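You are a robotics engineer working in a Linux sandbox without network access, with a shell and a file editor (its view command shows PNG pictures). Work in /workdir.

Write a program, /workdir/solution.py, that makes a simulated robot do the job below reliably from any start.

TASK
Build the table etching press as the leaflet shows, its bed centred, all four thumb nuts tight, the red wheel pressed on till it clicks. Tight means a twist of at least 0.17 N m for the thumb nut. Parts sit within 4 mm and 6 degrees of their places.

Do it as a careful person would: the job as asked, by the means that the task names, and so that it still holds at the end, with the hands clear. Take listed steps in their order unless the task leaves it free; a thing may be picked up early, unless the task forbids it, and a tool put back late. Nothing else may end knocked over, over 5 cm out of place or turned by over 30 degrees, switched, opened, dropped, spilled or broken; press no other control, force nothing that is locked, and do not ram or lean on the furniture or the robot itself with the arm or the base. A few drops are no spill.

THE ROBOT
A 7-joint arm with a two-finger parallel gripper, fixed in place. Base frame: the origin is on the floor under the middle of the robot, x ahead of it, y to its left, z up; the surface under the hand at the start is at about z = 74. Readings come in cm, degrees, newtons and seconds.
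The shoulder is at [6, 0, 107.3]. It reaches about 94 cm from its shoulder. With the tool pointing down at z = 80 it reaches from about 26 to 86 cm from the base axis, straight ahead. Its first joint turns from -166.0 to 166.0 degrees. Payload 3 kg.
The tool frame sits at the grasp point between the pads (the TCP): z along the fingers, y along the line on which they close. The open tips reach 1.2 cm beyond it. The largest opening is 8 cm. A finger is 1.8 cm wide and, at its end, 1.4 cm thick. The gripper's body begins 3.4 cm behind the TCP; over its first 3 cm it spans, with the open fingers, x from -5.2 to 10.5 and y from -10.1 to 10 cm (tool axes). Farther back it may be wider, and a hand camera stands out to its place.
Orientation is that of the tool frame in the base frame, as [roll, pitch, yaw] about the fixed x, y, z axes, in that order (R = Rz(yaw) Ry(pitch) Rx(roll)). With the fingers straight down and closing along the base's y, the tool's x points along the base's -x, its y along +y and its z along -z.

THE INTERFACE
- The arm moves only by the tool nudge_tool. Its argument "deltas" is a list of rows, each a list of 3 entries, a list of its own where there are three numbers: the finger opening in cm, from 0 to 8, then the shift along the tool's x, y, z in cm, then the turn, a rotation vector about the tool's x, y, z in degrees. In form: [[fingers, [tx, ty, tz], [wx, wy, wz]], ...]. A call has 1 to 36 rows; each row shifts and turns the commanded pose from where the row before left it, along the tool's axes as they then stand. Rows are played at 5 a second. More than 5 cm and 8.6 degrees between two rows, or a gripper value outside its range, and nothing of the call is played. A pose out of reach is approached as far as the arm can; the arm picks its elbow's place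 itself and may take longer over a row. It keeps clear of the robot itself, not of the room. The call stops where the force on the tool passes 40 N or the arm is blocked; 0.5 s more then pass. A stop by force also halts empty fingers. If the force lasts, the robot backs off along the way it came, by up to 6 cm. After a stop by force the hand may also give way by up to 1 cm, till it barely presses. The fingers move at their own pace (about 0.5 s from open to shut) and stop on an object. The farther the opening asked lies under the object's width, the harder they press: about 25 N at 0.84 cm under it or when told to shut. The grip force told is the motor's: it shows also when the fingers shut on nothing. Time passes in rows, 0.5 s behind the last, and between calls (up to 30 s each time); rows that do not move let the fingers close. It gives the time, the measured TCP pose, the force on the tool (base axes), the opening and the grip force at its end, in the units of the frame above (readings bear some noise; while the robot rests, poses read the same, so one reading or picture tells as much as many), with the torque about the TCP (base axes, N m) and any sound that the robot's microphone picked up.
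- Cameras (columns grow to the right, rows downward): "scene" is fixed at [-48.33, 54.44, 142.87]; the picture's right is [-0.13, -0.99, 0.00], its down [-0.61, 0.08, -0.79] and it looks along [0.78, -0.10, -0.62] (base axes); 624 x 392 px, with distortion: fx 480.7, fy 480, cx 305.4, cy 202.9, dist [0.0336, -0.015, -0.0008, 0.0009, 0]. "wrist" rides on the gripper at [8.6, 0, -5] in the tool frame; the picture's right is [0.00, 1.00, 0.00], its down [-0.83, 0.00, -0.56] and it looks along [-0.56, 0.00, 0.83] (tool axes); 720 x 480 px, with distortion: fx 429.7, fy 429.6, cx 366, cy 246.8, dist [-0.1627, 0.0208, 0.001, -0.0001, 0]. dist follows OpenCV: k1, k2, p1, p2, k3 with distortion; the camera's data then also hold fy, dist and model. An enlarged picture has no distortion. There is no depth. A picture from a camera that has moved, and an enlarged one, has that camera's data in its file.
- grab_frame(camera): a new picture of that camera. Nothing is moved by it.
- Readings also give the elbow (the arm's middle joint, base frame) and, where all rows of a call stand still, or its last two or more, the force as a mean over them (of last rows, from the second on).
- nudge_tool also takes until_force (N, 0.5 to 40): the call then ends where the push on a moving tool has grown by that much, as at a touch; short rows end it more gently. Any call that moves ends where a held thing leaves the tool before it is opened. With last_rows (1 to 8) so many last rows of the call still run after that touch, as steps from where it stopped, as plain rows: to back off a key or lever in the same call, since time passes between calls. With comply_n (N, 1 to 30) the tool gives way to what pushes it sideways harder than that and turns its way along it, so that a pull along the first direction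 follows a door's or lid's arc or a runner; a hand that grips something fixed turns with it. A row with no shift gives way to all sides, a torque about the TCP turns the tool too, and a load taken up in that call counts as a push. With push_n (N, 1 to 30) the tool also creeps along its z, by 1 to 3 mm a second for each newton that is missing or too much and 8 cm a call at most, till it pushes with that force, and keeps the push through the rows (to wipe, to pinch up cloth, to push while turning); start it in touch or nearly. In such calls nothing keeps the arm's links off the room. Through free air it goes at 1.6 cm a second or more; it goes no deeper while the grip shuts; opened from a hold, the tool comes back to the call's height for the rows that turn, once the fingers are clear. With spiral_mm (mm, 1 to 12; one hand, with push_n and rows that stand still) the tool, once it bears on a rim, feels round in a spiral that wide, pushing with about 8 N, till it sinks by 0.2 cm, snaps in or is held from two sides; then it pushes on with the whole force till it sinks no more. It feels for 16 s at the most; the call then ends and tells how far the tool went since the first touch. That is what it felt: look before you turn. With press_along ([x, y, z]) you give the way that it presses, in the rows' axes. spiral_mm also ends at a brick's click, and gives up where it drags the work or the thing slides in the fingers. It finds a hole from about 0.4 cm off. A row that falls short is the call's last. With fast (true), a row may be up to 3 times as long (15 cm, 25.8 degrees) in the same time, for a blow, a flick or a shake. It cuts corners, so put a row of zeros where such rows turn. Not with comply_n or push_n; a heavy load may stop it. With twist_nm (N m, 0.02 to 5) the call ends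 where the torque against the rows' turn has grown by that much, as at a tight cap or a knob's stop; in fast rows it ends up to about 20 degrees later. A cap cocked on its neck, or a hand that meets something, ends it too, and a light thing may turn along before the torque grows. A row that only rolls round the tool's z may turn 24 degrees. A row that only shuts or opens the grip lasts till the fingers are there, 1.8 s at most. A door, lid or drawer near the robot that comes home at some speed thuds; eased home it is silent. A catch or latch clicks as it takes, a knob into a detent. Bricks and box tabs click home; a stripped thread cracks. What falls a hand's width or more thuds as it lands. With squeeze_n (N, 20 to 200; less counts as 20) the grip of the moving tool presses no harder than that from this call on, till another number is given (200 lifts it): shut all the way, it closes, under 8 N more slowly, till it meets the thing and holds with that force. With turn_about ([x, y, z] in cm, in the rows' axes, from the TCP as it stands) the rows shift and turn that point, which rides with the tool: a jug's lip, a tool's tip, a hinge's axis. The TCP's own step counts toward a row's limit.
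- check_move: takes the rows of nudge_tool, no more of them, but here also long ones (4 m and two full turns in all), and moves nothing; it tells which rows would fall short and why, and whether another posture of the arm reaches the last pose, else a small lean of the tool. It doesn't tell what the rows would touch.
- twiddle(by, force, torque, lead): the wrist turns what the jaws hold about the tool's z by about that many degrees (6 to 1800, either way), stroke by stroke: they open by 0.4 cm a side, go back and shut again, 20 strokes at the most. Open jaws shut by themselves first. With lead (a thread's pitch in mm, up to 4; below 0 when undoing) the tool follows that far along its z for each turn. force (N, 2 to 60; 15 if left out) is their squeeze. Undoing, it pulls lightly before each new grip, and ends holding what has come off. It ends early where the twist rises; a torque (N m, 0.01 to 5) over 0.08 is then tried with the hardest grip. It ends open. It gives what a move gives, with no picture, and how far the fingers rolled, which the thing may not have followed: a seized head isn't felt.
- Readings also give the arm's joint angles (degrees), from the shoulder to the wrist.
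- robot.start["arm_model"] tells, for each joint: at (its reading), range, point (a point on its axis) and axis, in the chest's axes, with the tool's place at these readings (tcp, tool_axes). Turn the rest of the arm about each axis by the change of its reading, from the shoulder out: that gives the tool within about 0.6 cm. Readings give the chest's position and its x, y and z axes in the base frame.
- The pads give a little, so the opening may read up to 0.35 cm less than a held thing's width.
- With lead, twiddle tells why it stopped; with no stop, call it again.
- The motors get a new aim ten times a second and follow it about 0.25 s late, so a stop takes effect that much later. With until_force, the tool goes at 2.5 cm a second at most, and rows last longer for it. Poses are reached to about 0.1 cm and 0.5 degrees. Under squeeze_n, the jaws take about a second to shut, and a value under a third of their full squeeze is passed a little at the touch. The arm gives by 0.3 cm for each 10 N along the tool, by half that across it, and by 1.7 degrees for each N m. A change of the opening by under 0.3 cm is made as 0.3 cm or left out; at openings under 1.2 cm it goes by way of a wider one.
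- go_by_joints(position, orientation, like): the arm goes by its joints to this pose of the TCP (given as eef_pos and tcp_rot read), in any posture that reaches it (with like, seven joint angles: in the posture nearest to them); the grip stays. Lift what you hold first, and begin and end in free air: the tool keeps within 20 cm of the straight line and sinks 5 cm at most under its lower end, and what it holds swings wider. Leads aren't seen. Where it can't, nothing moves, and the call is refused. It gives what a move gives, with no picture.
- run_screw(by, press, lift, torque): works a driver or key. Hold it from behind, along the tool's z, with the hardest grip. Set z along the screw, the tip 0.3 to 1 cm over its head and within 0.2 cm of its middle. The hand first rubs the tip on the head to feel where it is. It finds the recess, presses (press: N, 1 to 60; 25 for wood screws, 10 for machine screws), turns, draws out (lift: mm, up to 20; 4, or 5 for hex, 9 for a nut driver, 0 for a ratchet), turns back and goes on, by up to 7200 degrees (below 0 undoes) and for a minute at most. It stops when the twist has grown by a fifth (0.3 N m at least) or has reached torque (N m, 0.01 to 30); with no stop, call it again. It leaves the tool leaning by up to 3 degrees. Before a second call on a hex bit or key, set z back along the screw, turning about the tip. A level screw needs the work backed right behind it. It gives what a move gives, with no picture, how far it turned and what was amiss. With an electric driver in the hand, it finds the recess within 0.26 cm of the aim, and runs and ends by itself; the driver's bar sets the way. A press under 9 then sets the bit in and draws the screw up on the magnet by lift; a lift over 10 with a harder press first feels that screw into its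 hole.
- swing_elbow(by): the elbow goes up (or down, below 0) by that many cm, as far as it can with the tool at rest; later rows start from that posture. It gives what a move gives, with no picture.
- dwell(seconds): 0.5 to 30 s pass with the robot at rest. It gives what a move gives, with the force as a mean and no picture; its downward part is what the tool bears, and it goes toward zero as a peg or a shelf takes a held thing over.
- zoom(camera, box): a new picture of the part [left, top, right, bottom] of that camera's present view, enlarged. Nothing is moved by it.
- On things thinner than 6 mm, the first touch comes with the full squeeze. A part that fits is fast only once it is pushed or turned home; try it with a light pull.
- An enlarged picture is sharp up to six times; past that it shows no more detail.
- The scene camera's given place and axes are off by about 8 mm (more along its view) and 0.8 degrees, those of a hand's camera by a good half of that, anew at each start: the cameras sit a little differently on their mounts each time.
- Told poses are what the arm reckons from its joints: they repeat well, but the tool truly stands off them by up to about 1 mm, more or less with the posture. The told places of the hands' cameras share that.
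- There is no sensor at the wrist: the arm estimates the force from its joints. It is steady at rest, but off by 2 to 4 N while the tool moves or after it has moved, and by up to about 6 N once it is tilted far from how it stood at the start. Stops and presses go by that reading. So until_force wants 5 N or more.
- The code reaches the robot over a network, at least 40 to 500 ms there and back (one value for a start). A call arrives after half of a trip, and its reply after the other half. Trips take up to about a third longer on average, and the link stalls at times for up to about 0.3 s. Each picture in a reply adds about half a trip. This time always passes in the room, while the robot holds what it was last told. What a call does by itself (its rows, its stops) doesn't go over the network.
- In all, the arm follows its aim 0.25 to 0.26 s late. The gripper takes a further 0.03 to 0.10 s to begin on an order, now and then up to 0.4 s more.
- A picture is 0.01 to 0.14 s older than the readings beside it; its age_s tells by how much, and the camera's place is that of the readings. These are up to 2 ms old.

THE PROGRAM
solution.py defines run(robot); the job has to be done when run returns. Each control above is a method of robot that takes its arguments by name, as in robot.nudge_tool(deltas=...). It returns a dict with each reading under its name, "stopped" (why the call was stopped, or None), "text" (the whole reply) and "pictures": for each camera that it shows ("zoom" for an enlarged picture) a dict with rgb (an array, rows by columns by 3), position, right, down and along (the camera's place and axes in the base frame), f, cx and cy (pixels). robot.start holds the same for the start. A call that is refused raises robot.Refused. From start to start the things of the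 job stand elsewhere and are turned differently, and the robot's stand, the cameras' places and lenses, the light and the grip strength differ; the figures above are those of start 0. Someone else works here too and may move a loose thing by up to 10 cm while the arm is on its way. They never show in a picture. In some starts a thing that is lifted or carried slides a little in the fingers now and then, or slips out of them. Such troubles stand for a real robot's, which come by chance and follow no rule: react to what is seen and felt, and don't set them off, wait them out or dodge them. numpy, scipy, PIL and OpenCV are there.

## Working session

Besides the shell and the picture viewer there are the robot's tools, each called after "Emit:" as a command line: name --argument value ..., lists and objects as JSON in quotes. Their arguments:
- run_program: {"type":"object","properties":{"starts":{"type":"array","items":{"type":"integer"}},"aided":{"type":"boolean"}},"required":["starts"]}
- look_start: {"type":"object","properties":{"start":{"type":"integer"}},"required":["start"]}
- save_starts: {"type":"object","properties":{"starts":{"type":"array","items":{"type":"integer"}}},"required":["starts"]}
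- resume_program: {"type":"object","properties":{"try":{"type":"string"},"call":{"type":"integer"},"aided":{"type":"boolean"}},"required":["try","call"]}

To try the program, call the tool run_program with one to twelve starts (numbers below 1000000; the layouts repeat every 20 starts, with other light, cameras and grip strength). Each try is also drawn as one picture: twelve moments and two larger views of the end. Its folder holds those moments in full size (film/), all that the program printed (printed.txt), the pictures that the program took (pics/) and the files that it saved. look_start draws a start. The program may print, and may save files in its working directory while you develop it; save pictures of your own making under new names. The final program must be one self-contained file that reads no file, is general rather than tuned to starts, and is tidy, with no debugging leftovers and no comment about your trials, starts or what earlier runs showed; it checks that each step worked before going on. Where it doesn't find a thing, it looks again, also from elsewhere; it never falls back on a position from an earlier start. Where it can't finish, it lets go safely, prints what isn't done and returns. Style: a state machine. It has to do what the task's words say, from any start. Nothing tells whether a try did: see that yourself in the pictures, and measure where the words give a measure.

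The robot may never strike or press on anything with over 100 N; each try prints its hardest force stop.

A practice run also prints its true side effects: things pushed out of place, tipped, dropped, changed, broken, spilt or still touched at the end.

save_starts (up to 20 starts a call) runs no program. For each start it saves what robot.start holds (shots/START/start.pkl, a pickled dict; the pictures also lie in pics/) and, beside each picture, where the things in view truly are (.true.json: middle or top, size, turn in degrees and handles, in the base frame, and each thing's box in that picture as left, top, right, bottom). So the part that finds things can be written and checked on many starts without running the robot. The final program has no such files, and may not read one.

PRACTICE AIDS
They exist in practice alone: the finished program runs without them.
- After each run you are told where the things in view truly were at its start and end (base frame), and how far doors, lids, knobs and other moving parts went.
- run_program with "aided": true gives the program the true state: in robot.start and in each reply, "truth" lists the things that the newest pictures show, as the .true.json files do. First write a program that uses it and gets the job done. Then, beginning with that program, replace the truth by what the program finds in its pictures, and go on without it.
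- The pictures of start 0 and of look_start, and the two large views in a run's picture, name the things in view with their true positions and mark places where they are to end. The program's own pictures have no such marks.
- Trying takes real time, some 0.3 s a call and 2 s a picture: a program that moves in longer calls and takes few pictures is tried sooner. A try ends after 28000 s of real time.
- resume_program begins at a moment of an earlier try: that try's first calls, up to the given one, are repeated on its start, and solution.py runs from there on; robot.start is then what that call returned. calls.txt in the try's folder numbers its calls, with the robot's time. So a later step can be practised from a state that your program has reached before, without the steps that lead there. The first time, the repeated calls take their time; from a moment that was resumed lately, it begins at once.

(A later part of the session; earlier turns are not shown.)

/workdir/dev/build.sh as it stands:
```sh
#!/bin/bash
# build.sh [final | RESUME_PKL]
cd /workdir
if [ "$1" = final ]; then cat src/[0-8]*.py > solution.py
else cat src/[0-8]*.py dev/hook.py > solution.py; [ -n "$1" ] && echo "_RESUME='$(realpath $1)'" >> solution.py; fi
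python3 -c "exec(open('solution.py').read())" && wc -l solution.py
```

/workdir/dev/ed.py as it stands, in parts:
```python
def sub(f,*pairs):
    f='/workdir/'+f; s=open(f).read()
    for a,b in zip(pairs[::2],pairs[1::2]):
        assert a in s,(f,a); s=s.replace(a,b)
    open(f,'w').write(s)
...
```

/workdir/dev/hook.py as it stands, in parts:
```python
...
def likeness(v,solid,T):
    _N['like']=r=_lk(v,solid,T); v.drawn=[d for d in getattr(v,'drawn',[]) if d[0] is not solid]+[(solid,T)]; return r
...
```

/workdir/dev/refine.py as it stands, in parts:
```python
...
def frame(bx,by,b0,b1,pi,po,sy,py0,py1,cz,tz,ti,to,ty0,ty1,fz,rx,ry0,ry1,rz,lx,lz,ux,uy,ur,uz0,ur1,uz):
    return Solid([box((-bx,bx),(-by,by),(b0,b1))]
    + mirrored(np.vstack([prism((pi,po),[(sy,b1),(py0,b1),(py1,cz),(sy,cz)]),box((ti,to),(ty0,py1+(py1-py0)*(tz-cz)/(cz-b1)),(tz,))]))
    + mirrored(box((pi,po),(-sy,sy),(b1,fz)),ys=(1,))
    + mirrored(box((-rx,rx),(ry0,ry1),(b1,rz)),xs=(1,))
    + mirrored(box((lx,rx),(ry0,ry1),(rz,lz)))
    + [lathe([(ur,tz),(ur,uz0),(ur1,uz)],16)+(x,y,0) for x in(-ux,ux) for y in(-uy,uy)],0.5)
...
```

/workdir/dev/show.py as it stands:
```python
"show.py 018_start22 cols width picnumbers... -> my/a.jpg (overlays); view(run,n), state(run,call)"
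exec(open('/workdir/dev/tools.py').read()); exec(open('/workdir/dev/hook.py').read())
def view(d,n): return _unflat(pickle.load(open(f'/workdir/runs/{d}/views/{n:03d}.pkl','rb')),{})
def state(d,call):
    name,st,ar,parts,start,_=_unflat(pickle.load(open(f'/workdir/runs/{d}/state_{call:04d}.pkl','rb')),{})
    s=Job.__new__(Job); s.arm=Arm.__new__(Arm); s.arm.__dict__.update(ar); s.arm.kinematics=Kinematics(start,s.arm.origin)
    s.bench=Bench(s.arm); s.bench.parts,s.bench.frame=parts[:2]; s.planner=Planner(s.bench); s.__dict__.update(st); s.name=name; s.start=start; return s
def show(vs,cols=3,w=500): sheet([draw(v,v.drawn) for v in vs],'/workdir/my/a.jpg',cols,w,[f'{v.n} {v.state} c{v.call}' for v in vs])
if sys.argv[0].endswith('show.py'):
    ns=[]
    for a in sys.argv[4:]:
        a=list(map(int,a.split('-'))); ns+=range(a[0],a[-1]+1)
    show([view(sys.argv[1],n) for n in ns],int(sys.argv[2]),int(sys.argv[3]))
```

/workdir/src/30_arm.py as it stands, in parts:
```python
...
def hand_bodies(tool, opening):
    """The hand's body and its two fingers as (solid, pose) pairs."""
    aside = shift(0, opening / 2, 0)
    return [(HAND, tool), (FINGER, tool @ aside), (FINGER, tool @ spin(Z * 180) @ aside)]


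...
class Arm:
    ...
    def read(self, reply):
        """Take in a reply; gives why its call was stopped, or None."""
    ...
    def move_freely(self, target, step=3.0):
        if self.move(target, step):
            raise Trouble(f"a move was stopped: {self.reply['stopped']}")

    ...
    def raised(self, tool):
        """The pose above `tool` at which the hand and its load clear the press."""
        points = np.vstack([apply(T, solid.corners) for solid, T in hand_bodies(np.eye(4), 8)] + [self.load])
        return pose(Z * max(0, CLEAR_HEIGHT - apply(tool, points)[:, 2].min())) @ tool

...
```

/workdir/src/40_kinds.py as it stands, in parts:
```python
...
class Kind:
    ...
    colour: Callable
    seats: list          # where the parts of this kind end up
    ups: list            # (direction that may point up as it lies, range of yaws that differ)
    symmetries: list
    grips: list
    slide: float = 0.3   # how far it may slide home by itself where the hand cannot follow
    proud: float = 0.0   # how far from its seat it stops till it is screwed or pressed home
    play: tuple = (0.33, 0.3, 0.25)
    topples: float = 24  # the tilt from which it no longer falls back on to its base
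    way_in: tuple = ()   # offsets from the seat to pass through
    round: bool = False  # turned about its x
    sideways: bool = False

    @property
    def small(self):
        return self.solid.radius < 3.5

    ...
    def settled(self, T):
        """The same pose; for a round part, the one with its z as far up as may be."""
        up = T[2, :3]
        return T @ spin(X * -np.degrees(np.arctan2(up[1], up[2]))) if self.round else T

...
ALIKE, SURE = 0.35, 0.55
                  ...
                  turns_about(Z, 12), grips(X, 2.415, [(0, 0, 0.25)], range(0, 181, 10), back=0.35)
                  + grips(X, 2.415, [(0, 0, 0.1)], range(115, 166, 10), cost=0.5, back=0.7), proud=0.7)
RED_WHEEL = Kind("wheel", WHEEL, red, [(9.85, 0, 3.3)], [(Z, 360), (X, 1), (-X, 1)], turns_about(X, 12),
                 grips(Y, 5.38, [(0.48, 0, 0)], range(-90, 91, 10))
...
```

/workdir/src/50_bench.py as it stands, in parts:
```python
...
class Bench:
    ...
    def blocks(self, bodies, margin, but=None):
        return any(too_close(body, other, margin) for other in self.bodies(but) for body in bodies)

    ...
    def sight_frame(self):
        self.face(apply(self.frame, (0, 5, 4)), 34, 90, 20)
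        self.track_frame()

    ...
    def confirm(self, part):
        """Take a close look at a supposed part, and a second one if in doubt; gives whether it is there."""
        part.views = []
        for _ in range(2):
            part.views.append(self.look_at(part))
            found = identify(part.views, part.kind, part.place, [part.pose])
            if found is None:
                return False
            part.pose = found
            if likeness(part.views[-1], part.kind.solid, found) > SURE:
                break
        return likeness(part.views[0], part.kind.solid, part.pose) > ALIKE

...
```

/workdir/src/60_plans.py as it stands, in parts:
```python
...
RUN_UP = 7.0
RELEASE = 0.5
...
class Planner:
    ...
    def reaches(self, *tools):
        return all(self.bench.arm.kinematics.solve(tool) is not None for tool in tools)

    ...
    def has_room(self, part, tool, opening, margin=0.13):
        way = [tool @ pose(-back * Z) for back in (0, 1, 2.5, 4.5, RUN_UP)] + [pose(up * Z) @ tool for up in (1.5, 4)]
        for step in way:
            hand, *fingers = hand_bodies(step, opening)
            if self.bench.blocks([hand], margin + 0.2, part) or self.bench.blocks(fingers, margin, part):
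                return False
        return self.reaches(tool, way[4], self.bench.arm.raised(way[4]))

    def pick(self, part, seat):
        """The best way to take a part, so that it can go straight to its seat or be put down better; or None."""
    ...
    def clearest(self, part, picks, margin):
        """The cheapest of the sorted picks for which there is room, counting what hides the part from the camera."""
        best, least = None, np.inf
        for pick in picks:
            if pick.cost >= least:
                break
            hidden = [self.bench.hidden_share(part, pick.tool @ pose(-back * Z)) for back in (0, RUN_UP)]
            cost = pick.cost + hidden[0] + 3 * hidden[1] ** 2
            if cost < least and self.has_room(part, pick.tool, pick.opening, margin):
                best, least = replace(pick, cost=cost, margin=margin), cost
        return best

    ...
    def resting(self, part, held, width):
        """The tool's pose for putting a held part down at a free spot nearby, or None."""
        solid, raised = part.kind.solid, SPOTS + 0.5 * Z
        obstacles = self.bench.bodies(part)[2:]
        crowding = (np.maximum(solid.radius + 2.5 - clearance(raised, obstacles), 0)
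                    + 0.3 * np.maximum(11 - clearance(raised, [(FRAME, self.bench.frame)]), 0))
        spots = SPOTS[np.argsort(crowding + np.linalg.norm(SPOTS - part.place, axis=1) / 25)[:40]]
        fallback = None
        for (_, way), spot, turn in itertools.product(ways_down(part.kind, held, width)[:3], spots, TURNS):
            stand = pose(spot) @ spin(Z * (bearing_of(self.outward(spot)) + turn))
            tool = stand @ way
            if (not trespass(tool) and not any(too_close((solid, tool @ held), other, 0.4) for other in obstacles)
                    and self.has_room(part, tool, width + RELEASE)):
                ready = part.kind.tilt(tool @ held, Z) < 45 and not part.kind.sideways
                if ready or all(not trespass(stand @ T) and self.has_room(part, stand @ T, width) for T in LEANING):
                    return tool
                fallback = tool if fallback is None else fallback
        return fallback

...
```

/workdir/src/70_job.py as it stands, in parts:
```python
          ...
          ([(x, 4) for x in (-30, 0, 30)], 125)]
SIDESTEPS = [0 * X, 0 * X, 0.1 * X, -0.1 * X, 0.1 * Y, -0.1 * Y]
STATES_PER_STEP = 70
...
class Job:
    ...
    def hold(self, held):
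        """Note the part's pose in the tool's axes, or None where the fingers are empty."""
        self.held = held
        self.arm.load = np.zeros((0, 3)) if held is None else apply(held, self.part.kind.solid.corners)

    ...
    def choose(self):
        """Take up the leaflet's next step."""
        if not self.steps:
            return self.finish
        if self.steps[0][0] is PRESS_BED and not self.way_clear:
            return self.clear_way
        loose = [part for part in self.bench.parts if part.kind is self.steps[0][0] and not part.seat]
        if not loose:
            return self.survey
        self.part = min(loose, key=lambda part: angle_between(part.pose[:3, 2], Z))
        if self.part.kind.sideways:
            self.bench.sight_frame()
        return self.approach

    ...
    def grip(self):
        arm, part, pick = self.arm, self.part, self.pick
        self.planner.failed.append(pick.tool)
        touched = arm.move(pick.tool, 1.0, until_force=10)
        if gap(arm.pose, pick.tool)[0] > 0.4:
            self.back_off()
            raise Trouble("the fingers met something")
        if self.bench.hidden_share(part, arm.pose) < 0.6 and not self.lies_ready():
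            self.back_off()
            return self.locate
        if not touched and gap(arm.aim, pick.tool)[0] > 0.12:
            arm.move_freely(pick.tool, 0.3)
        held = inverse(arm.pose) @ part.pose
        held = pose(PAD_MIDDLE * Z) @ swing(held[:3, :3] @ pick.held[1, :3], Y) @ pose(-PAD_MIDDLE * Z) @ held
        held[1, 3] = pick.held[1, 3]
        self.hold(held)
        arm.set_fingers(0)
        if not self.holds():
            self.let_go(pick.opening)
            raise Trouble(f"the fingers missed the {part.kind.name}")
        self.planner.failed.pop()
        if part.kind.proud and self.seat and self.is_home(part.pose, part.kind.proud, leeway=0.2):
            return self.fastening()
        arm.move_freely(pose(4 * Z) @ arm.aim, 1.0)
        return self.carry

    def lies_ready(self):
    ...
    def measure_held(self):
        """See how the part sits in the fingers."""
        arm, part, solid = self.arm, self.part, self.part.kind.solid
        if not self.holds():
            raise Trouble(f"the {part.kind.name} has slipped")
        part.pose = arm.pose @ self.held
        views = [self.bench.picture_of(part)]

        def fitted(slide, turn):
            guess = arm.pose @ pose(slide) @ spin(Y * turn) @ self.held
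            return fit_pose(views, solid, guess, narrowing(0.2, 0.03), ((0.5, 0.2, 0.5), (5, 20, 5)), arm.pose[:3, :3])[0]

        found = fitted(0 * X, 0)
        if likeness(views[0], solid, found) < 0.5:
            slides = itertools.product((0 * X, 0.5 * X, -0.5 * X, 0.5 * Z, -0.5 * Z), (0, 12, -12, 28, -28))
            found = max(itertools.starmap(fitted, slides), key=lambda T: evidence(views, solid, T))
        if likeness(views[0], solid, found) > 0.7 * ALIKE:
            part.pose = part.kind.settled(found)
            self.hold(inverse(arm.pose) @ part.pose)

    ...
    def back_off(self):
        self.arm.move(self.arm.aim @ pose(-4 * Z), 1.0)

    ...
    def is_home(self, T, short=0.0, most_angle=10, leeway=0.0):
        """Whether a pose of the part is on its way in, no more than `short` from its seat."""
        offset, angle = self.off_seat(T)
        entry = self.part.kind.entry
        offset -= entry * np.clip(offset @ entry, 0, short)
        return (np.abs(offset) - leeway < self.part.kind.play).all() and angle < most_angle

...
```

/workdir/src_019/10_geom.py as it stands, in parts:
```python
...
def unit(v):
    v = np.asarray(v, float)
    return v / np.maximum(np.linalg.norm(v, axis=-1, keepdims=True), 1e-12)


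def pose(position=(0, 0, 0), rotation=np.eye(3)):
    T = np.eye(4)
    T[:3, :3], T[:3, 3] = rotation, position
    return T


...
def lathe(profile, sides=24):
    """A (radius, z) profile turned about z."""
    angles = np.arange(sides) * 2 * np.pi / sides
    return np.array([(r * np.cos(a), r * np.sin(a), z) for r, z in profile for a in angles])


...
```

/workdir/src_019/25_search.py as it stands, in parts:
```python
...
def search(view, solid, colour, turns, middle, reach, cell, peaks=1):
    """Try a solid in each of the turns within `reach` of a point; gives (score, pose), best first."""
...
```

```bash
cd /workdir; cat src/20_view.py src/25_search.py
```

```text
# ---------------------------------------------------------------------------
# Pictures, and the fitting of solids to their edges
# ---------------------------------------------------------------------------

class View:
    """A picture with its camera. `screens` are (solid, pose) pairs that stand in the way."""

    def __init__(self, picture, mount_error=np.eye(4), screens=()):
        axes = np.array([picture["right"], picture["down"], picture["along"]]).T
        self.told = pose(picture["position"], Rotation.from_matrix(axes).as_matrix())
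        self.correct(mount_error)
        self.screens = list(screens)
        self.focal = np.array([picture["f"], picture.get("fy", picture["f"])])
        self.centre = np.array([picture["cx"], picture["cy"]])
        self.rgb = np.ascontiguousarray(picture["rgb"], np.uint8)
        if picture.get("dist") is not None:
            K = np.array([[self.focal[0], 0, self.centre[0]], [0, self.focal[1], self.centre[1]], [0, 0, 1]])
            self.rgb = cv2.undistort(self.rgb, K, np.asarray(picture["dist"], float))
        self.size = np.array(self.rgb.shape[1::-1])
        self.tone = np.log(cv2.GaussianBlur(self.rgb.astype(np.float32), (0, 0), 0.8) + 40)

    def correct(self, mount_error):
        self.pose = self.told @ mount_error
        self.eye = self.pose[:3, 3]

    def project(self, points):
        local = (np.asarray(points) - self.eye) @ self.pose[:3, :3]
        return local[..., :2] / np.maximum(local[..., 2:], 0.1) * self.focal + self.centre

    def ray(self, pixel):
        return unit(self.pose[:3, :3] @ np.r_[(np.asarray(pixel) - self.centre) / self.focal, 1])

    def at_height(self, pixel, height):
        ray = self.ray(pixel)
        return self.eye + ray * (height - self.eye[2]) / min(ray[2], -1e-3)

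    def pixels_per_cm(self, point):
        return self.focal[0] / max((point - self.eye) @ self.pose[:3, 2], 1.0)

    def shows(self, points, border=3):
        pixels = self.project(points)
        shown = ((pixels > border) & (pixels < self.size - 1 - border)).all(axis=1)
        for solid, T in self.screens:
            back = inverse(T)
            shown &= ~solid.hides(apply(back, points), apply(back, self.eye), 0.06)
        return shown

    def edges_of(self, solid, T):
        """The solid's edge points in view: indices, places, pixels and normals in the picture."""
        index = solid.seen_edges(apply(inverse(T), self.eye))
        index = index[self.shows(apply(T, solid.points[index]))]
        points = apply(T, solid.points[index])
        pixels = self.project(points)
        along = self.project(points + 0.01 * solid.tangents[index] @ T[:3, :3].T) - pixels
        keep = np.linalg.norm(along, axis=1) > 0.003 * self.pixels_per_cm(T[:3, 3])
        return index[keep], points[keep], pixels[keep], unit(along[keep])[:, ::-1] * (1, -1)

    def steps_across(self, pixels, normals, reach):
        """Offsets and strengths of the colour steps that lie along each normal."""
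        offsets = np.arange(-reach - 2, reach + 3, dtype=float)
        grid = pixels[:, None] + offsets[:, None] * normals[:, None]
        side = (normals[:, ::-1] * (1, -1))[:, None]
        profile = sum(cv2.remap(self.tone, (grid + k * side).astype(np.float32), None, cv2.INTER_LINEAR,
                                borderMode=cv2.BORDER_REPLICATE) for k in (-3, -1.5, 0, 1.5, 3)) / 5
        slope = np.linalg.norm(profile[:, 2:] - profile[:, :-2], axis=2)
        before, here, after = slope[:, :-2], slope[:, 1:-1], slope[:, 2:]
        peak = (here >= before) & (here > after)
        fine = 0.5 * (before - after) / np.minimum(before - 2 * here + after, -1e-6)
        return offsets[2:-2] + np.where(peak, fine, 0), peak * here ** 2 / (here ** 2 + 0.1 ** 2)

    def pixel_rates(self, points, normals):
        """Pixels that each point moves along its normal for a cm along the base axes."""
        local = (points - self.eye) @ self.pose[:3, :3]
        across = normals * self.focal / local[:, 2:]
        return np.c_[across, -(across * local[:, :2]).sum(1) / local[:, 2]] @ self.pose[:3, :3].T


def match_edges(view, solid, T, spread):
    """Pair the solid's edges with picture edges about `spread` cm away.

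    Gives the points, their rates, the misses (both in units of the spread) and weights.
    """
    _, points, pixels, normals = view.edges_of(solid, T)
    if not len(points):
        return points, points, np.zeros(0), np.zeros(0)
    width = max(spread * view.pixels_per_cm(T[:3, 3]), 1.0)
    offsets, strengths = view.steps_across(pixels, normals, int(2.5 * width) + 1)
    likely = strengths * np.exp(-0.5 * (offsets / width) ** 2)
    misses = (likely ** 2 * offsets).sum(1) / ((likely ** 2).sum(1) + 1e-12)
    return points, view.pixel_rates(points, normals) / width, misses / width, likely.max(axis=1)


def fit_pose(views, solid, T, spreads, slack=(1.0, 30.0), axes=np.eye(3)):
    """Move a solid till its edges lie on those in the views; gives its pose and a score from 0 to 1.

    `slack` is how far (cm, degrees) it may well have to go, alike or for each of the `axes`.
    """
    first = T
    stiffness = 3 / np.r_[np.ones(3) * slack[0], np.radians(np.ones(3) * slack[1])] ** 2
    score = 0.0
    for spread in spreads:
        points, rates, misses, weights = map(np.concatenate, zip(*[match_edges(v, solid, T, spread) for v in views]))
        if len(points) < 8:
            return T, 0.0
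        J = np.c_[rates @ axes, np.cross(points - T[:3, 3], rates) @ axes]
        back = np.r_[(first - T)[:3, 3] @ axes, np.radians(rotvec_of(first @ inverse(T))) @ axes]
        step = np.linalg.solve((J.T * weights) @ J + np.diag(stiffness), (J.T * weights) @ misses + stiffness * back)
        T = pose(axes @ step[:3]) @ turned_in_place(T, spin(np.degrees(axes @ step[3:])))
        score = float(weights.mean())
    return T, score


def likeness(view, solid, T):
    """From 0 to 1: how well the picture bears out the solid's edges, in their worst direction."""
    normals, weights = view.edges_of(solid, T)[3], match_edges(view, solid, T, 0.06)[3]
    facing = (normals @ lathe([(1, 0)])[:, :2].T) ** 4
    return float((weights @ facing / (facing.sum(0) + 0.3)).min())


def evidence(views, solid, T):
    """Edges that the pictures bear out count for a pose, those that they lack against it."""
    return sum((match_edges(view, solid, T, 0.05)[3] - 0.4).sum() for view in views)


def fit_mount(views, solid, T, mount_error, spreads, marks=()):
    """Fit an upright solid's place and the camera's error on its mount together.

    `marks` are (view, solid, pose) of things whose places are known.
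    """
    for spread in spreads:
        normal, right = np.diag([0.1, 0.1, 0.1, 1, 4, 4, 4, 1e4, 1e4, 1e4]), np.zeros(10)
        for view, thing, place in [(view, solid, T) for view in views] + list(marks):
            view.correct(mount_error)
            points, rates, misses, weights = match_edges(view, thing, place, spread)
            local = rates @ view.pose[:3, :3]
            by_place = np.c_[rates, np.cross(points - T[:3, 3], rates)[:, 2]] * (thing is solid)
            J = np.c_[by_place, -local, -np.cross(apply(inverse(view.pose), points), local)]
            normal += (J.T * weights) @ J
            right += (J.T * weights) @ misses
        step = np.linalg.solve(normal, right)
        T = pose(step[:3]) @ turned_in_place(T, spin(Z * np.degrees(step[3])))
        mount_error = mount_error @ pose(step[4:7]) @ spin(np.degrees(step[7:]))
    for view in views:
        view.correct(mount_error)
    return T, mount_error


def narrowing(first, last=0.04, rounds=10):
    return list(np.geomspace(first, last, rounds)) + [last]


# ---------------------------------------------------------------------------
# Colours, and the search for a solid in a picture
# ---------------------------------------------------------------------------

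def ramp(value, zero, one):
    return np.clip((value - zero) / (one - zero), 0, 1)


def channels(rgb):
    return cv2.split(rgb.astype(np.float32) + 30)


def green(rgb):
    hue, saturation, _ = cv2.split(cv2.cvtColor(rgb.astype(np.float32) / 255, cv2.COLOR_RGB2HSV))
    return ramp(np.abs(hue - 150), 50, 30) * ramp(saturation, 0.1, 0.25)


def brassy(rgb):
    r, g, b = channels(rgb)
    return ramp((2 * g - r - b) / g, 0.03, 0.18) * ramp(r / g, 0.9, 0.98)


def gleaming(rgb):
    return brassy(rgb) + 1.5 * np.log(channels(rgb)[1] / 180)


def white(rgb):
    return 2.5 * np.log(np.minimum.reduce(channels(rgb)) / 180)


def dark(rgb):
    return -2.5 * np.log(np.maximum.reduce(channels(rgb)) / 180)


def red(rgb):
    r, g, _ = channels(rgb)
    return ramp(r / g, 1.35, 1.7)


def brown(rgb):
    r, g, b = channels(rgb)
    return ramp(r / g, 1.03, 1.12) * ramp((r + b) / g, 1.9, 2.15)


def contrast(inside, outside):
    """From -1 to 1: how cleanly a colour is stronger inside. Each side is its mean and its mean square."""
    lead = inside[..., 0] - outside[..., 0]
    scatter = sum(side[..., 1] - side[..., 0] ** 2 for side in (inside, outside))
    return lead / np.sqrt(lead ** 2 + 2 * scatter + 0.2 ** 2)


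class Plan:
    """A level square of a picture, seen as from above: its colours and its edges by direction."""

    DIRECTIONS = 12

    def __init__(self, view, middle, half_cells, cell):
        self.view, self.middle, self.half, self.cell = view, np.asarray(middle, float), half_cells, cell
        ticks = np.arange(-half_cells, half_cells + 1) * cell
        ground = self.middle + np.dstack([*np.meshgrid(ticks, ticks), np.zeros((len(ticks), len(ticks)))])
        pixels = view.project(ground).astype(np.float32)
        smooth = cv2.GaussianBlur(view.rgb, (0, 0), max(0.6, 0.4 * cell * view.pixels_per_cm(self.middle)))
        self.rgb = cv2.remap(smooth, pixels, None, cv2.INTER_LINEAR, borderMode=cv2.BORDER_REPLICATE)
        self.shown = ((pixels > 2) & (pixels < view.size - 3)).all(axis=2)
        tone = np.log(self.rgb.astype(np.float32) + 40)
        dx, dy = cv2.Sobel(tone, -1, 1, 0) / 4, cv2.Sobel(tone, -1, 0, 1) / 4
        xx, yy, xy = (dx * dx).sum(2), (dy * dy).sum(2), (dx * dy).sum(2)
        strength = self.shown * (xx + yy) / (xx + yy + 0.1 ** 2)
        direction = np.arctan2(2 * xy, xx - yy) / 2
        self.edges = []
        for k in range(self.DIRECTIONS):
            own = (strength * np.cos(direction - k * np.pi / self.DIRECTIONS) ** 8).astype(np.float32)
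            self.edges.append(0.3 * own + 0.7 * cv2.dilate(own, np.ones((3, 3))))

    def tint(self, colour):
        layer = colour(self.rgb).astype(np.float32)
        return np.dstack([layer, layer ** 2])

    def peaks(self, layer, count, apart):
        """The places of a layer's highest values, with these values."""
        layer = (layer * self.shown).astype(np.float32)
        for _ in range(count):
            y, x = np.unravel_index(layer.argmax(), layer.shape)
            yield float(layer[y, x]), self.middle + np.array([x - self.half, y - self.half, 0]) * self.cell
            cv2.circle(layer, (int(x), int(y)), int(apart / self.cell), -1, -1)

    def cells(self, points):
        """Where points show, in cells from the middle."""
        rays = points - self.view.eye
        ground = self.view.eye + rays * (self.middle[2] - self.view.eye[2]) / rays[:, 2:]
        return (ground - self.middle)[:, :2] / self.cell

    def scores(self, solid, T, tint, reach):
        """How well the solid fits at each shift of up to `reach` cells from pose T."""
        def mean_over(layers, cells):
            corners = np.clip(np.round(cells).astype(int) + self.half - reach, 0, 2 * (self.half - reach))
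            size = 2 * reach + 1
            return sum(layer[y:y + size, x:x + size] for layer, (x, y) in zip(layers, corners)) / len(cells)

        def some(items, count):
            return items[np.linspace(0, len(items) - 1, count).astype(int)]

        index = some(solid.seen_edges(apply(inverse(T), self.view.eye)), 90)
        points = apply(T, solid.points[index])
        cells = self.cells(points)
        along = self.cells(points + 0.01 * solid.tangents[index] @ T[:3, :3].T) - cells
        kinds = np.round(np.arctan2(along[:, 0], -along[:, 1]) * self.DIRECTIONS / np.pi).astype(int)
        by_edges = mean_over([self.edges[k % self.DIRECTIONS] for k in kinds], cells)
        shape = np.zeros(self.shown.shape, np.uint8)
        for piece in solid.tinted:
            outline = cv2.convexHull(np.round(self.cells(apply(T, piece)) + self.half).astype(np.int32))
            cv2.fillConvexPoly(shape, outline, 1)
        ring = cv2.dilate(shape, np.ones((7, 7))) - cv2.dilate(shape, np.ones((3, 3)))
        inside, outside = (mean_over([tint] * 50, some(np.argwhere(mask)[:, ::-1] - self.half, 50))
                           for mask in (shape, ring))
        return 0.6 * by_edges + 0.4 * contrast(inside, outside)


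def search(view, solid, colour, turns, middle, reach, cell, peaks=1):
    """Try a solid in each of the turns within `reach` of a point; gives (score, pose), best first."""
    cells = int(np.ceil(reach / cell))
    slant = max(abs(unit(middle - view.eye)[2]), 0.4)
    plan = Plan(view, middle, cells + int(solid.radius / slant / cell) + 5, cell)
    tint = plan.tint(colour)
    found = []
    for turn in turns:
        T = pose(middle, turn[:3, :3])
        scores = plan.scores(solid, T, tint, cells)
        for _ in range(peaks):
            y, x = np.unravel_index(scores.argmax(), scores.shape)
            found.append((float(scores[y, x]), shift((x - cells) * cell, (y - cells) * cell, 0) @ T))
            cv2.circle(scores, (int(x), int(y)), int(2 / cell), -1, -1)
    return sorted(found, key=lambda item: -item[0])


def spot_frame(view, bench_height):
    """The frame's rough pose from one picture, its y away from the robot, with a score."""
    plan = Plan(view, (0, 0, bench_height + 4), 100, 1.0)
    found = []
    for _, middle in plan.peaks(cv2.blur(green(plan.rgb) * plan.shown, (17, 17)), 3, 14):
        middle[2] = bench_height + BOARD_THICKNESS
        turns = [spin(Z * (bearing_of(middle) + angle)) for angle in range(-180, 0, 6)]
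        found += search(view, FRAME, green, turns, middle, 7, 0.4)
    return max(found, key=lambda item: item[0])


def calibrate(views, marks, frame):
    """The frame's pose and the wrist camera's error on its mount, with the worst view's score."""
    seen = []
    for view in views:
        turns = [turned_in_place(frame, spin(Z * angle)) for angle in (-4, -2, 0, 2, 4)]
        rough = search(view, FRAME, green, turns, frame[:3, 3], 4, 0.25)[0][1]
        sight = unit(frame[:3, 3] - view.eye)
        fits = [fit_pose([view], FRAME, pose(depth * sight) @ rough, narrowing(0.4, 0.07), (2, 2))
                for depth in (-1.5, 0, 1.5)]
        seen.append(max(fits, key=lambda fit: fit[1])[0])
    rates = np.vstack([np.c_[np.eye(3), -view.pose[:3, :3]] for view in views])
    both = np.linalg.lstsq(rates, np.concatenate([apply(T, 5 * Z) - 5 * Z for T in seen]), rcond=None)[0]
    frame = pose(both[:3]) @ spin(Z * bearing_of(np.median([T[:3, 0] for T in seen], axis=0)))
    frame, error = fit_mount(views, FRAME, frame, pose(both[3:]), narrowing(0.3, 0.06))
    frame, error = fit_mount(views, FRAME, frame, error, narrowing(0.12, rounds=14), marks)
    return frame, error, min(match_edges(view, FRAME, frame, 0.07)[3].mean() for view in views)
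```

```bash
cd /workdir; cat > dev/kindstat.py <<'E'
import re,glob,sys,numpy as np,collections as C
np.set_printoptions(precision=2,suppress=True,linewidth=170)
def vec(s): return np.array(s.strip('[]').split(),float)
S=C.defaultdict(lambda:C.defaultdict(list))
for d in sorted(sum((glob.glob(f'runs/{p}*/log.txt') for p in sys.argv[1:]),[])):
    kind=None; first=True
    for l in open(d):
        m=re.match(r'== (\w+) call (\d+).*real=\d+ ([a-z ]+) \[',l)
        if m:
            kind=m[3]
            if m[1]=='grip': first=True
        m=re.search(r'held pic.* at (\[.*?\]) moved (\[.*?\])',l)
        if m and first: S[kind]['moved'].append(vec(m[2])); first=False
        m=re.search(r'(home\?|check) (True|False) (\[.*?\])',l)
        if m: S[kind][m[1][:1]+m[2][0]].append(vec(m[3]))
for k,v in S.items():
    print(k)
    for n in ('moved','hT','hF','cT','cF'):
        if v[n]: a=np.array(v[n]); print('   ',n,len(a),np.median(a,0),a.std(0),'min',a.min(0),'max',a.max(0))
E
python3 dev/kindstat.py 018_start24 019 020
```

```text
bronze bearing
    moved 33 [-0.06  0.    0.03] [0.04 0.02 0.06] min [-0.11 -0.03 -0.17] max [0.05 0.03 0.19]
    hT 28 [-0.02 -0.01  4.01] [0.05 0.06 0.11] min [-0.08 -0.08  3.63] max [0.14 0.21 4.11]
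    cT 28 [ 0.   -0.01 -0.03] [0.03 0.04 0.05] min [-0.07 -0.12 -0.1 ] max [0.07 0.03 0.11]
dark roller
    moved 14 [ 0.01  0.   -0.03] [0.04 0.01 0.03] min [-0.02 -0.01 -0.11] max [0.12 0.01 0.01]
    hT 14 [0.03 0.05 0.02] [0.04 0.03 0.03] min [-0.06  0.02 -0.04] max [0.07 0.1  0.07]
    cT 14 [ 0.07  0.01 -0.01] [0.06 0.03 0.03] min [-0.05 -0.05 -0.06] max [0.12 0.06 0.04]
bed
    moved 14 [-0.04 -0.02  0.11] [0.06 0.02 0.08] min [-0.12 -0.04 -0.04] max [0.12 0.02 0.26]
    hT 14 [-0.08  0.   -0.04] [0.07 0.05 0.08] min [-0.14 -0.04 -0.17] max [0.08 0.12 0.14]
    cT 14 [ 0.04 -0.04  0.03] [0.04 0.07 0.03] min [-0.07 -0.15 -0.01] max [0.07 0.11 0.11]
bright roller
    moved 15 [ 0.03 -0.01  0.01] [0.03 0.01 0.15] min [ 0.   -0.05 -0.16] max [0.12 0.01 0.52]
    hT 15 [-0.03  0.06 -0.02] [0.04 0.03 0.03] min [-0.06 -0.02 -0.06] max [0.08 0.08 0.02]
    cT 14 [ 0.    0.02 -0.02] [0.05 0.15 0.02] min [-0.13 -0.26 -0.07] max [0.09 0.2  0.  ]
    cF 2 [-0.15 -0.14 -0.02] [0.   0.   0.01] min [-0.15 -0.14 -0.03] max [-0.15 -0.14 -0.01]
nylon bearing
    moved 44 [0.01 0.   0.01] [0.04 0.02 0.07] min [-0.1  -0.05 -0.05] max [0.1  0.04 0.42]
    hT 27 [-0.01  0.    0.93] [0.03 0.03 0.1 ] min [-0.06 -0.08  0.67] max [0.04 0.03 1.12]
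    cT 27 [-0.01  0.    0.01] [0.04 0.06 0.08] min [-0.1  -0.14 -0.06] max [0.05 0.06 0.21]
    cF 54 [-0.03 -0.03  0.5 ] [0.05 0.06 0.19] min [-0.13 -0.21  0.25] max [0.07 0.06 1.21]
yoke
    moved 27 [0. 0. 0.] [0.04 0.01 0.05] min [-0.07 -0.02 -0.12] max [0.11 0.01 0.15]
    hT 27 [-0.01  0.04  0.01] [0.02 0.04 0.04] min [-0.04 -0.06 -0.08] max [0.03 0.12 0.06]
    cT 26 [-0.01  0.01  0.07] [0.06 0.06 0.13] min [-0.13 -0.15 -0.22] max [0.13 0.12 0.23]
    cF 15 [ 0.   -0.08  0.34] [0.06 0.06 0.19] min [-0.18 -0.18 -0.26] max [0.08 0.02 0.65]
thumb nut
    moved 56 [ 0.06  0.01 -0.03] [0.04 0.01 0.04] min [-0.06 -0.01 -0.15] max [0.16 0.04 0.06]
    hT 51 [ 0.   -0.1   0.65] [0.03 0.04 0.02] min [-0.08 -0.18  0.6 ] max [ 0.07 -0.02  0.71]
    hF 29 [-0.02  0.01  1.21] [0.06 0.07 0.05] min [-0.1  -0.09  1.02] max [0.12 0.17 1.28]
    cT 50 [ 0.01 -0.03  0.09] [0.03 0.03 0.05] min [-0.05 -0.1   0.01] max [0.05 0.03 0.21]
    cF 4 [-0.03  0.09  0.59] [0.04 0.22 0.31] min [-0.1  -0.14  0.3 ] max [-0.01  0.35  1.02]
wheel
    moved 15 [ 0.07  0.   -0.04] [0.05 0.01 0.08] min [ 0.02 -0.03 -0.25] max [0.22 0.01 0.12]
    hT 11 [ 0.4  -0.01 -0.05] [0.04 0.04 0.03] min [ 0.32 -0.06 -0.09] max [0.48 0.08 0.01]
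    cT 11 [-0.09  0.05  0.  ] [0.04 0.06 0.03] min [-0.15 -0.08 -0.06] max [-0.02  0.14  0.06]
```

```bash
cd /workdir; for s in 52 56; do grep -A14 "home? True.*short 0.75" runs/020_start$s/log.txt | grep -v "^== \|held\|frame\|identify\|pick\|follow\|check\|move err" | sed 's/\[call.*stop: stopped in row \([0-9]*\).*/STOP\1/' | tr -d '\n' | sed 's/--/\n/g' | tr -s ' ' | cut -c1-330; echo; done; cat src/10_geom.py | sed -n 1,100p
```

```text
 home? True [-0. -0.11 0.67] 0.1 short 0.75 282:-0.07/2.38 276:-0.01/2.26 276:0.02/2.26 276:-0.06/2.26 276:-0.08/2.26 277:0.03/2.26 277:0.01/2.26 STOP24 276:-0.01/2.26== try_nut call 366 pic 102 t=665 real=924 thumb nut [-6.59 2.62 10.63] tilt 0 4:-0.40/2.29 4:-0.35/2.35== release call 370 pic 102 t=673 real=940 thumb nut [-6.59
 home? True [-0. -0.04 0.68] 0.3 short 0.75 282:-0.03/2.41 275:0.00/2.41 275:0.02/2.35 275:0.05/2.26 276:0.13/2.26 275:0.00/2.26 276:0.07/2.26 STOP24 275:0.23/2.26== try_nut call 415 pic 108 t=786 real=1215 thumb nut [ 6.61 2.58 10.63] tilt 0 4:-0.10/2.38 4:0.07/2.41 4:-0.06/2.41 4:-0.14/2.41 4:-0.06/2.38 4:0.04/2.35 4:0.11/2.29
 home? True [ 0.02 -0.08 0.65] 0.1 short 0.75 286:0.01/2.26 276:-0.14/2.26 275:-0.14/2.26 276:-0.08/2.26 275:0.04/2.26 275:-0.07/2.26 275:0.11/2.26 STOP24 275:0.15/2.26== try_nut call 477 pic 116 t=919 real=1526 thumb nut [-6.63 -2.56 10.6 ] tilt 0 4:-0.26/2.26 4:-0.44/2.29 4:-0.28/2.32== release call 482 pic 116 t=928 real=1544
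 home? True [ 0.01 -0.1 0.64] 0.3 short 0.75 282:-0.00/2.41 276:-0.04/2.41 276:0.04/2.26 276:-0.04/2.26 276:0.09/2.26 276:-0.06/2.26 276:0.00/2.26 STOP24 276:0.11/2.26== try_nut call 549 pic 126 t=1074 real=1846 thumb nut [ 6.59 -2.56 10.61] tilt 0 4:-0.21/2.38 4:-0.25/2.41== release call 553 pic 126 t=1081 real=1864 thumb nut [
 home? True [ 0.37 -0.03 -0.07] 1.2 short 0.75 [call 579 nudge_tool] stop: None ['heard: snap']The press is built.

 home? True [-0.08 -0.06 0.66] 0.2 short 0.75 282:0.04/2.40 275:0.12/2.40 276:-0.04/2.35 276:0.00/2.26 276:0.05/2.26 276:0.06/2.26 275:0.03/2.26 STOP23 275:0.16/2.26== try_nut call 485 pic 125 t=760 real=982 thumb nut [-6.54 2.62 10.62] tilt 0 4:-0.17/2.40 4:-0.11/2.40 4:-0.08/2.38 4:-0.01/2.35 4:0.08/2.30 4:0.12/2.26 4:-0.18/2.
 home? True [-0.07 -0.1 0.67] 0.5 short 0.75 283:0.13/2.26 276:0.11/2.26 276:0.02/2.26 276:0.01/2.26 275:0.16/2.26 276:0.13/2.26 275:0.13/2.26 STOP24 275:0.30/2.26== try_nut call 544 pic 131 t=876 real=1280 thumb nut [ 6.66 2.64 10.62] tilt 0 4:-0.18/2.26 4:-0.13/2.26 4:-0.25/2.26 4:-0.49/2.26 4:-0.32/2.30== release call 551 pic
 home? True [-0.04 -0.12 0.65] 0.2 short 0.75 282:0.08/2.40 276:-0.04/2.40 275:0.01/2.26 276:0.10/2.26 275:0.07/2.26 275:0.02/2.26 276:-0.03/2.26 STOP24 276:0.14/2.26== try_nut call 627 pic 147 t=1031 real=1567 thumb nut [-6.55 -2.49 10.62] tilt 0 4:-0.44/2.28 4:-0.37/2.35== release call 631 pic 147 t=1038 real=1581 thumb nut [-
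 home? True [-0.01 -0.12 0.68] 0.1 short 0.75 283:0.09/2.26 277:0.15/2.26 276:0.04/2.26 276:0.05/2.26 276:0.09/2.26 276:0.13/2.26 276:0.08/2.26 STOP24 275:0.18/2.26== try_nut call 697 pic 157 t=1174 real=1888 thumb nut [ 6.64 -2.51 10.64] tilt 0 4:-0.28/2.26 4:-0.26/2.28 4:-0.38/2.28 4:-0.28/2.33== release call 703 pic 157 t=118
 home? True [ 0.36 0.08 -0.06] 0.8 short 0.75 [call 750 nudge_tool] stop: None ['heard: snap']

import itertools
import re
from dataclasses import dataclass, replace
from typing import Callable

import cv2
import numpy as np
from scipy.spatial import ConvexHull
from scipy.spatial.transform import Rotation

# ---------------------------------------------------------------------------
# Geometry. Lengths are in cm, angles in degrees, poses are 4 x 4 matrices.
# ---------------------------------------------------------------------------

X, Y, Z = np.eye(3)


def unit(v):
    v = np.asarray(v, float)
    return v / np.maximum(np.linalg.norm(v, axis=-1, keepdims=True), 1e-12)


def pose(position=(0, 0, 0), rotation=np.eye(3)):
    T = np.eye(4)
    T[:3, :3], T[:3, 3] = rotation, position
    return T


def shift(x, y, z):
    return pose((x, y, z))


def spin(rotvec):
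    return pose(rotation=cv2.Rodrigues(np.radians(np.asarray(rotvec, float)))[0])


def inverse(T):
    return pose(-T[:3, :3].T @ T[:3, 3], T[:3, :3].T)


def apply(T, points):
    return np.asarray(points, float) @ T[:3, :3].T + T[:3, 3]


def rotvec_of(T):
    return Rotation.from_matrix(T[:3, :3]).as_rotvec(degrees=True)


def angle_between(a, b):
    return float(np.degrees(np.arccos(np.clip(unit(a) @ unit(b), -1, 1))))


def bearing_of(v):
    return float(np.degrees(np.arctan2(v[1], v[0])))


def swing(a, b):
    """The smallest turn that takes direction a to direction b."""
    axis = np.cross(a, b)
    if np.linalg.norm(axis) < 1e-9:
        axis = np.cross(a, np.eye(3)[np.abs(a).argmin()])
    return spin(unit(axis) * angle_between(a, b))


def turned_in_place(T, turn):
    return pose(T[:3, 3], turn[:3, :3] @ T[:3, :3])


def gap(A, B):
    """Distance and angle between two poses."""
    return np.linalg.norm(A[:3, 3] - B[:3, 3]), np.linalg.norm(rotvec_of(inverse(A) @ B))


def blend(A, B, share):
    turn = spin(share * rotvec_of(inverse(A) @ B))
    return pose((1 - share) * A[:3, 3] + share * B[:3, 3], (A @ turn)[:3, :3])


def box(xs, ys, zs):
    return np.array(list(itertools.product(xs, ys, zs)), float)


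def prism(xs, outline):
    """A (y, z) outline drawn out along x."""
    return np.array([(x, y, z) for x in xs for y, z in outline], float)


def lathe(profile, sides=24):
    """A (radius, z) profile turned about z."""
    angles = np.arange(sides) * 2 * np.pi / sides
    return np.array([(r * np.cos(a), r * np.sin(a), z) for r, z in profile for a in angles])


def mirrored(piece, xs=(1, -1), ys=(1, -1)):
    return [piece * (sx, sy, 1) for sx in xs for sy in ys]


class Solid:
    """A body made of convex pieces, with points spread over its edges and its skin.
```

```bash
cd /workdir; cp -r src src_020; cat dev/ed.py; cat > /tmp/e.py <<'E'
exec(open('/workdir/dev/ed.py').read())
sub('50_bench','''            if likeness(part.views[-1], part.kind.solid, found) > SURE:
                break
''','''            if likeness(part.views[-1], part.kind.solid, found) > SURE:
                return True
''')
sub('60_plans','''        way = [tool @ pose(-back * Z) for back in (0, 1, 2.5, 4.5, RUN_UP)] + [pose(up * Z) @ tool for up in (1.5, 4)]
        for step in way:
''','''        """Whether the hand can come down in front of a pose and go forward to it."""
        before = tool @ pose(-RUN_UP * Z)
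        way = [tool @ pose(-back * Z) for back in (0, 1, 2.5, 4.5)] + [pose(up * Z) @ before for up in (0, 1.5, 3)]
        for step in way:
''','''        return self.reaches(tool, way[4], self.bench.arm.raised(way[4]))
''','''        return self.reaches(tool, before, self.bench.arm.raised(before))

    def is_overhung(self, part, place, tool, opening):
        """Whether anything juts out over the hand, or over its part at a given pose."""
        return any(self.bench.blocks(hand_bodies(up @ tool, opening), 0.1, part)
                   or self.bench.blocks([(part.kind.solid, up @ place)], -0.1, part)
                   for up in (pose(height * Z) for height in (1.5, 3, 4.5)))
''','''                best, least = replace(pick, cost=cost, margin=margin), cost
''','''                cost += 3 * self.is_overhung(part, part.pose, pick.tool, pick.width)
                if cost < least:
                    best, least = replace(pick, cost=cost, margin=margin), cost
''','''                    and self.has_room(part, tool, width + RELEASE)):
''','''                    and self.has_room(part, tool, width + RELEASE)
                    and not self.is_overhung(part, tool @ held, tool, width)):
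''')
sub('40_kinds','''    topples: float = 24 ''','''    looms: float = 0.0   # how much nearer than it is it looks in the fingers
    topples: float = 24 ''','''back=0.7), proud=0.7)''','''back=0.7),
                  proud=0.7, looms=0.1)''')
sub('70_job','''SIDESTEPS = [0 * X, 0 * X, 0.1 * X, -0.1 * X, 0.1 * Y, -0.1 * Y]''',
'''SIDESTEPS = [0 * X, 0 * X, 0.1 * X, -0.1 * X, 0.1 * Y, -0.1 * Y, *lathe([(0.2, 0)], 8)]''',
'''        arm.move_freely(pose(4 * Z) @ arm.aim, 1.0)
        return self.carry
''','''        arm.move_freely(self.way_out(), 1.0)
        return self.carry

    def way_out(self):
        """Where the tool first goes with its part: out of the guides, back from under something, or else up."""
        arm, part = self.arm, self.part
        if self.seat and self.is_home(part.pose, part.kind.hover, 20, leeway=0.3):
            return pose(4 * self.bench.frame[:3, :3] @ part.kind.entry) @ arm.aim
        if self.planner.is_overhung(part, part.pose, arm.aim, self.pick.width):
            return arm.aim @ pose(-RUN_UP * Z)
        return pose(4 * Z) @ arm.aim
''','''            part.pose = part.kind.settled(found)
            self.hold(''','''            part.pose = pose(part.kind.looms * unit(found[:3, 3] - views[0].eye)) @ part.kind.settled(found)
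            self.hold(''','''self.arm.aim @ pose(-4 * Z), 1.0)''','''self.arm.aim @ pose(-RUN_UP * Z), 1.0)''',
'''            if self.part.kind.sideways:
                self.bench.sight_frame()
            return self.carry''','''            if self.part.kind.sideways or self.misfits % 4 == 2:
                self.bench.sight_frame()
            return self.carry''')
E
python3 /tmp/e.py; dev/build.sh; sed -n 1,60p dev/t15.py
```

```text
def sub(f,*pairs):
    f='/workdir/'+f; s=open(f).read()
    for a,b in zip(pairs[::2],pairs[1::2]):
        assert a in s,(f,a); s=s.replace(a,b)
    open(f,'w').write(s)
def cut(f,a,b,new):
    f='/workdir/'+f; s=open(f).read(); i=s.index(a); j=s.index(b,i); open(f,'w').write(s[:i]+new+s[j:])
1922 solution.py
"offline recovery planning for dropped parts"
exec(open('/workdir/dev/show.py').read())
import re,io,contextlib,time
Planner.pick=_pp_
rng=np.random.default_rng(int(sys.argv[2]) if len(sys.argv)>2 else 0)
def drop(s,p,T):
    T=pose(T[:3,3]*(1,1,0)+14*Z,T[:3,:3]); B=s.bench.bodies(p)
    while True:
        c=clearance(apply(T,p.kind.solid.skin),B).min()
        if c<.01: return T
        T=pose(-max(c,.01)*Z)@T
for ki in map(int,sys.argv[1].split(',')):
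  kind=KINDS[ki]
  for up,_ in kind.ups:
    res=[]
    for d in ('019_start46','017_start23','019_start45','019_start41'):
        c=int(re.findall(r'== choose call (\d+)',open(f'/workdir/runs/{d}/log.txt').read())[3]); s=state(d,c); s.arm.load=np.zeros((0,3))
        s.bench.parts=[p for p in s.bench.parts if p.kind in KINDS[ki+1:]]+[Part(k,pose(q),[],q) for k in KINDS[:ki] for q in k.seats]
        p=Part(kind,None,[])
        while True:
            p.pose=drop(s,p,shift(rng.uniform(-30,30),rng.uniform(-21,6),0)@spin(Z*rng.uniform(0,360))@swing(up,Z))
            if abs(apply(p.pose,kind.solid.corners)[:,2].min()+.45)<.5: break
        s.bench.parts.append(p); out='(%.0f,%.0f)'%tuple(p.place[:2])
        for n in range(6):
            k=s.planner.pick(p,kind.seats[0])
            if k is None:
                w=s.planner.shove(p)
                if w is None: out+=' NOPICK'; break
                out+=' shove'; p.pose=drop(s,p,pose(.85*(w[1]-w[0])[:3,3])@p.pose); continue
            out+=' c%.0f'%k.cost+'m'*(k.margin==0); held=pose((inverse(k.tool)@p.pose)[:3,3],k.held[:3,:3])
            if s.planner.fit(p,kind.seats[0],held,k.width): out+=' fit'; break
            t=s.planner.resting(p,held,k.width)
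            if t is None: out+=' NOREST'; break
            p.set_downs+=1; T=t@held; tilt,i=min((kind.tilt(T,u),i) for i,(u,_) in enumerate(kind.ups)); out+='/t%.0f'%tilt
            if kind.round: T=kind.settled(T)
            u=max(((T@S)[:3,:3]@kind.ups[i][0] for S in kind.symmetries),key=lambda u:u[2]); p.pose=drop(s,p,turned_in_place(T,swing(u,Z)))
        else: out+=' LOOP'
        res.append(out)
    print(kind.name,up,' | '.join(res),flush=True)Traceback (most recent call last):
  File "/tmp/e.py", line 2, in <module>
    sub('50_bench','''            if likeness(part.views[-1], part.kind.solid, found) > SURE:
    ~~~^^^^^^^^^^^^^^^^^^^^^^^^^^^^^^^^^^^^^^^^^^^^^^^^^^^^^^^^^^^^^^^^^^^^^^^^^^^^^^^^^^^^^^
                    break
                    ^^^^^
    ''','''            if likeness(part.views[-1], part.kind.solid, found) > SURE:
    ^^^^^^^^^^^^^^^^^^^^^^^^^^^^^^^^^^^^^^^^^^^^^^^^^^^^^^^^^^^^^^^^^^^^^^^^^^^^^^
                    return True
                    ^^^^^^^^^^^
    ''')
    ^^^^
  File "<string>", line 2, in sub
FileNotFoundError: [Errno 2] No such file or directory: '/workdir/50_bench'
```

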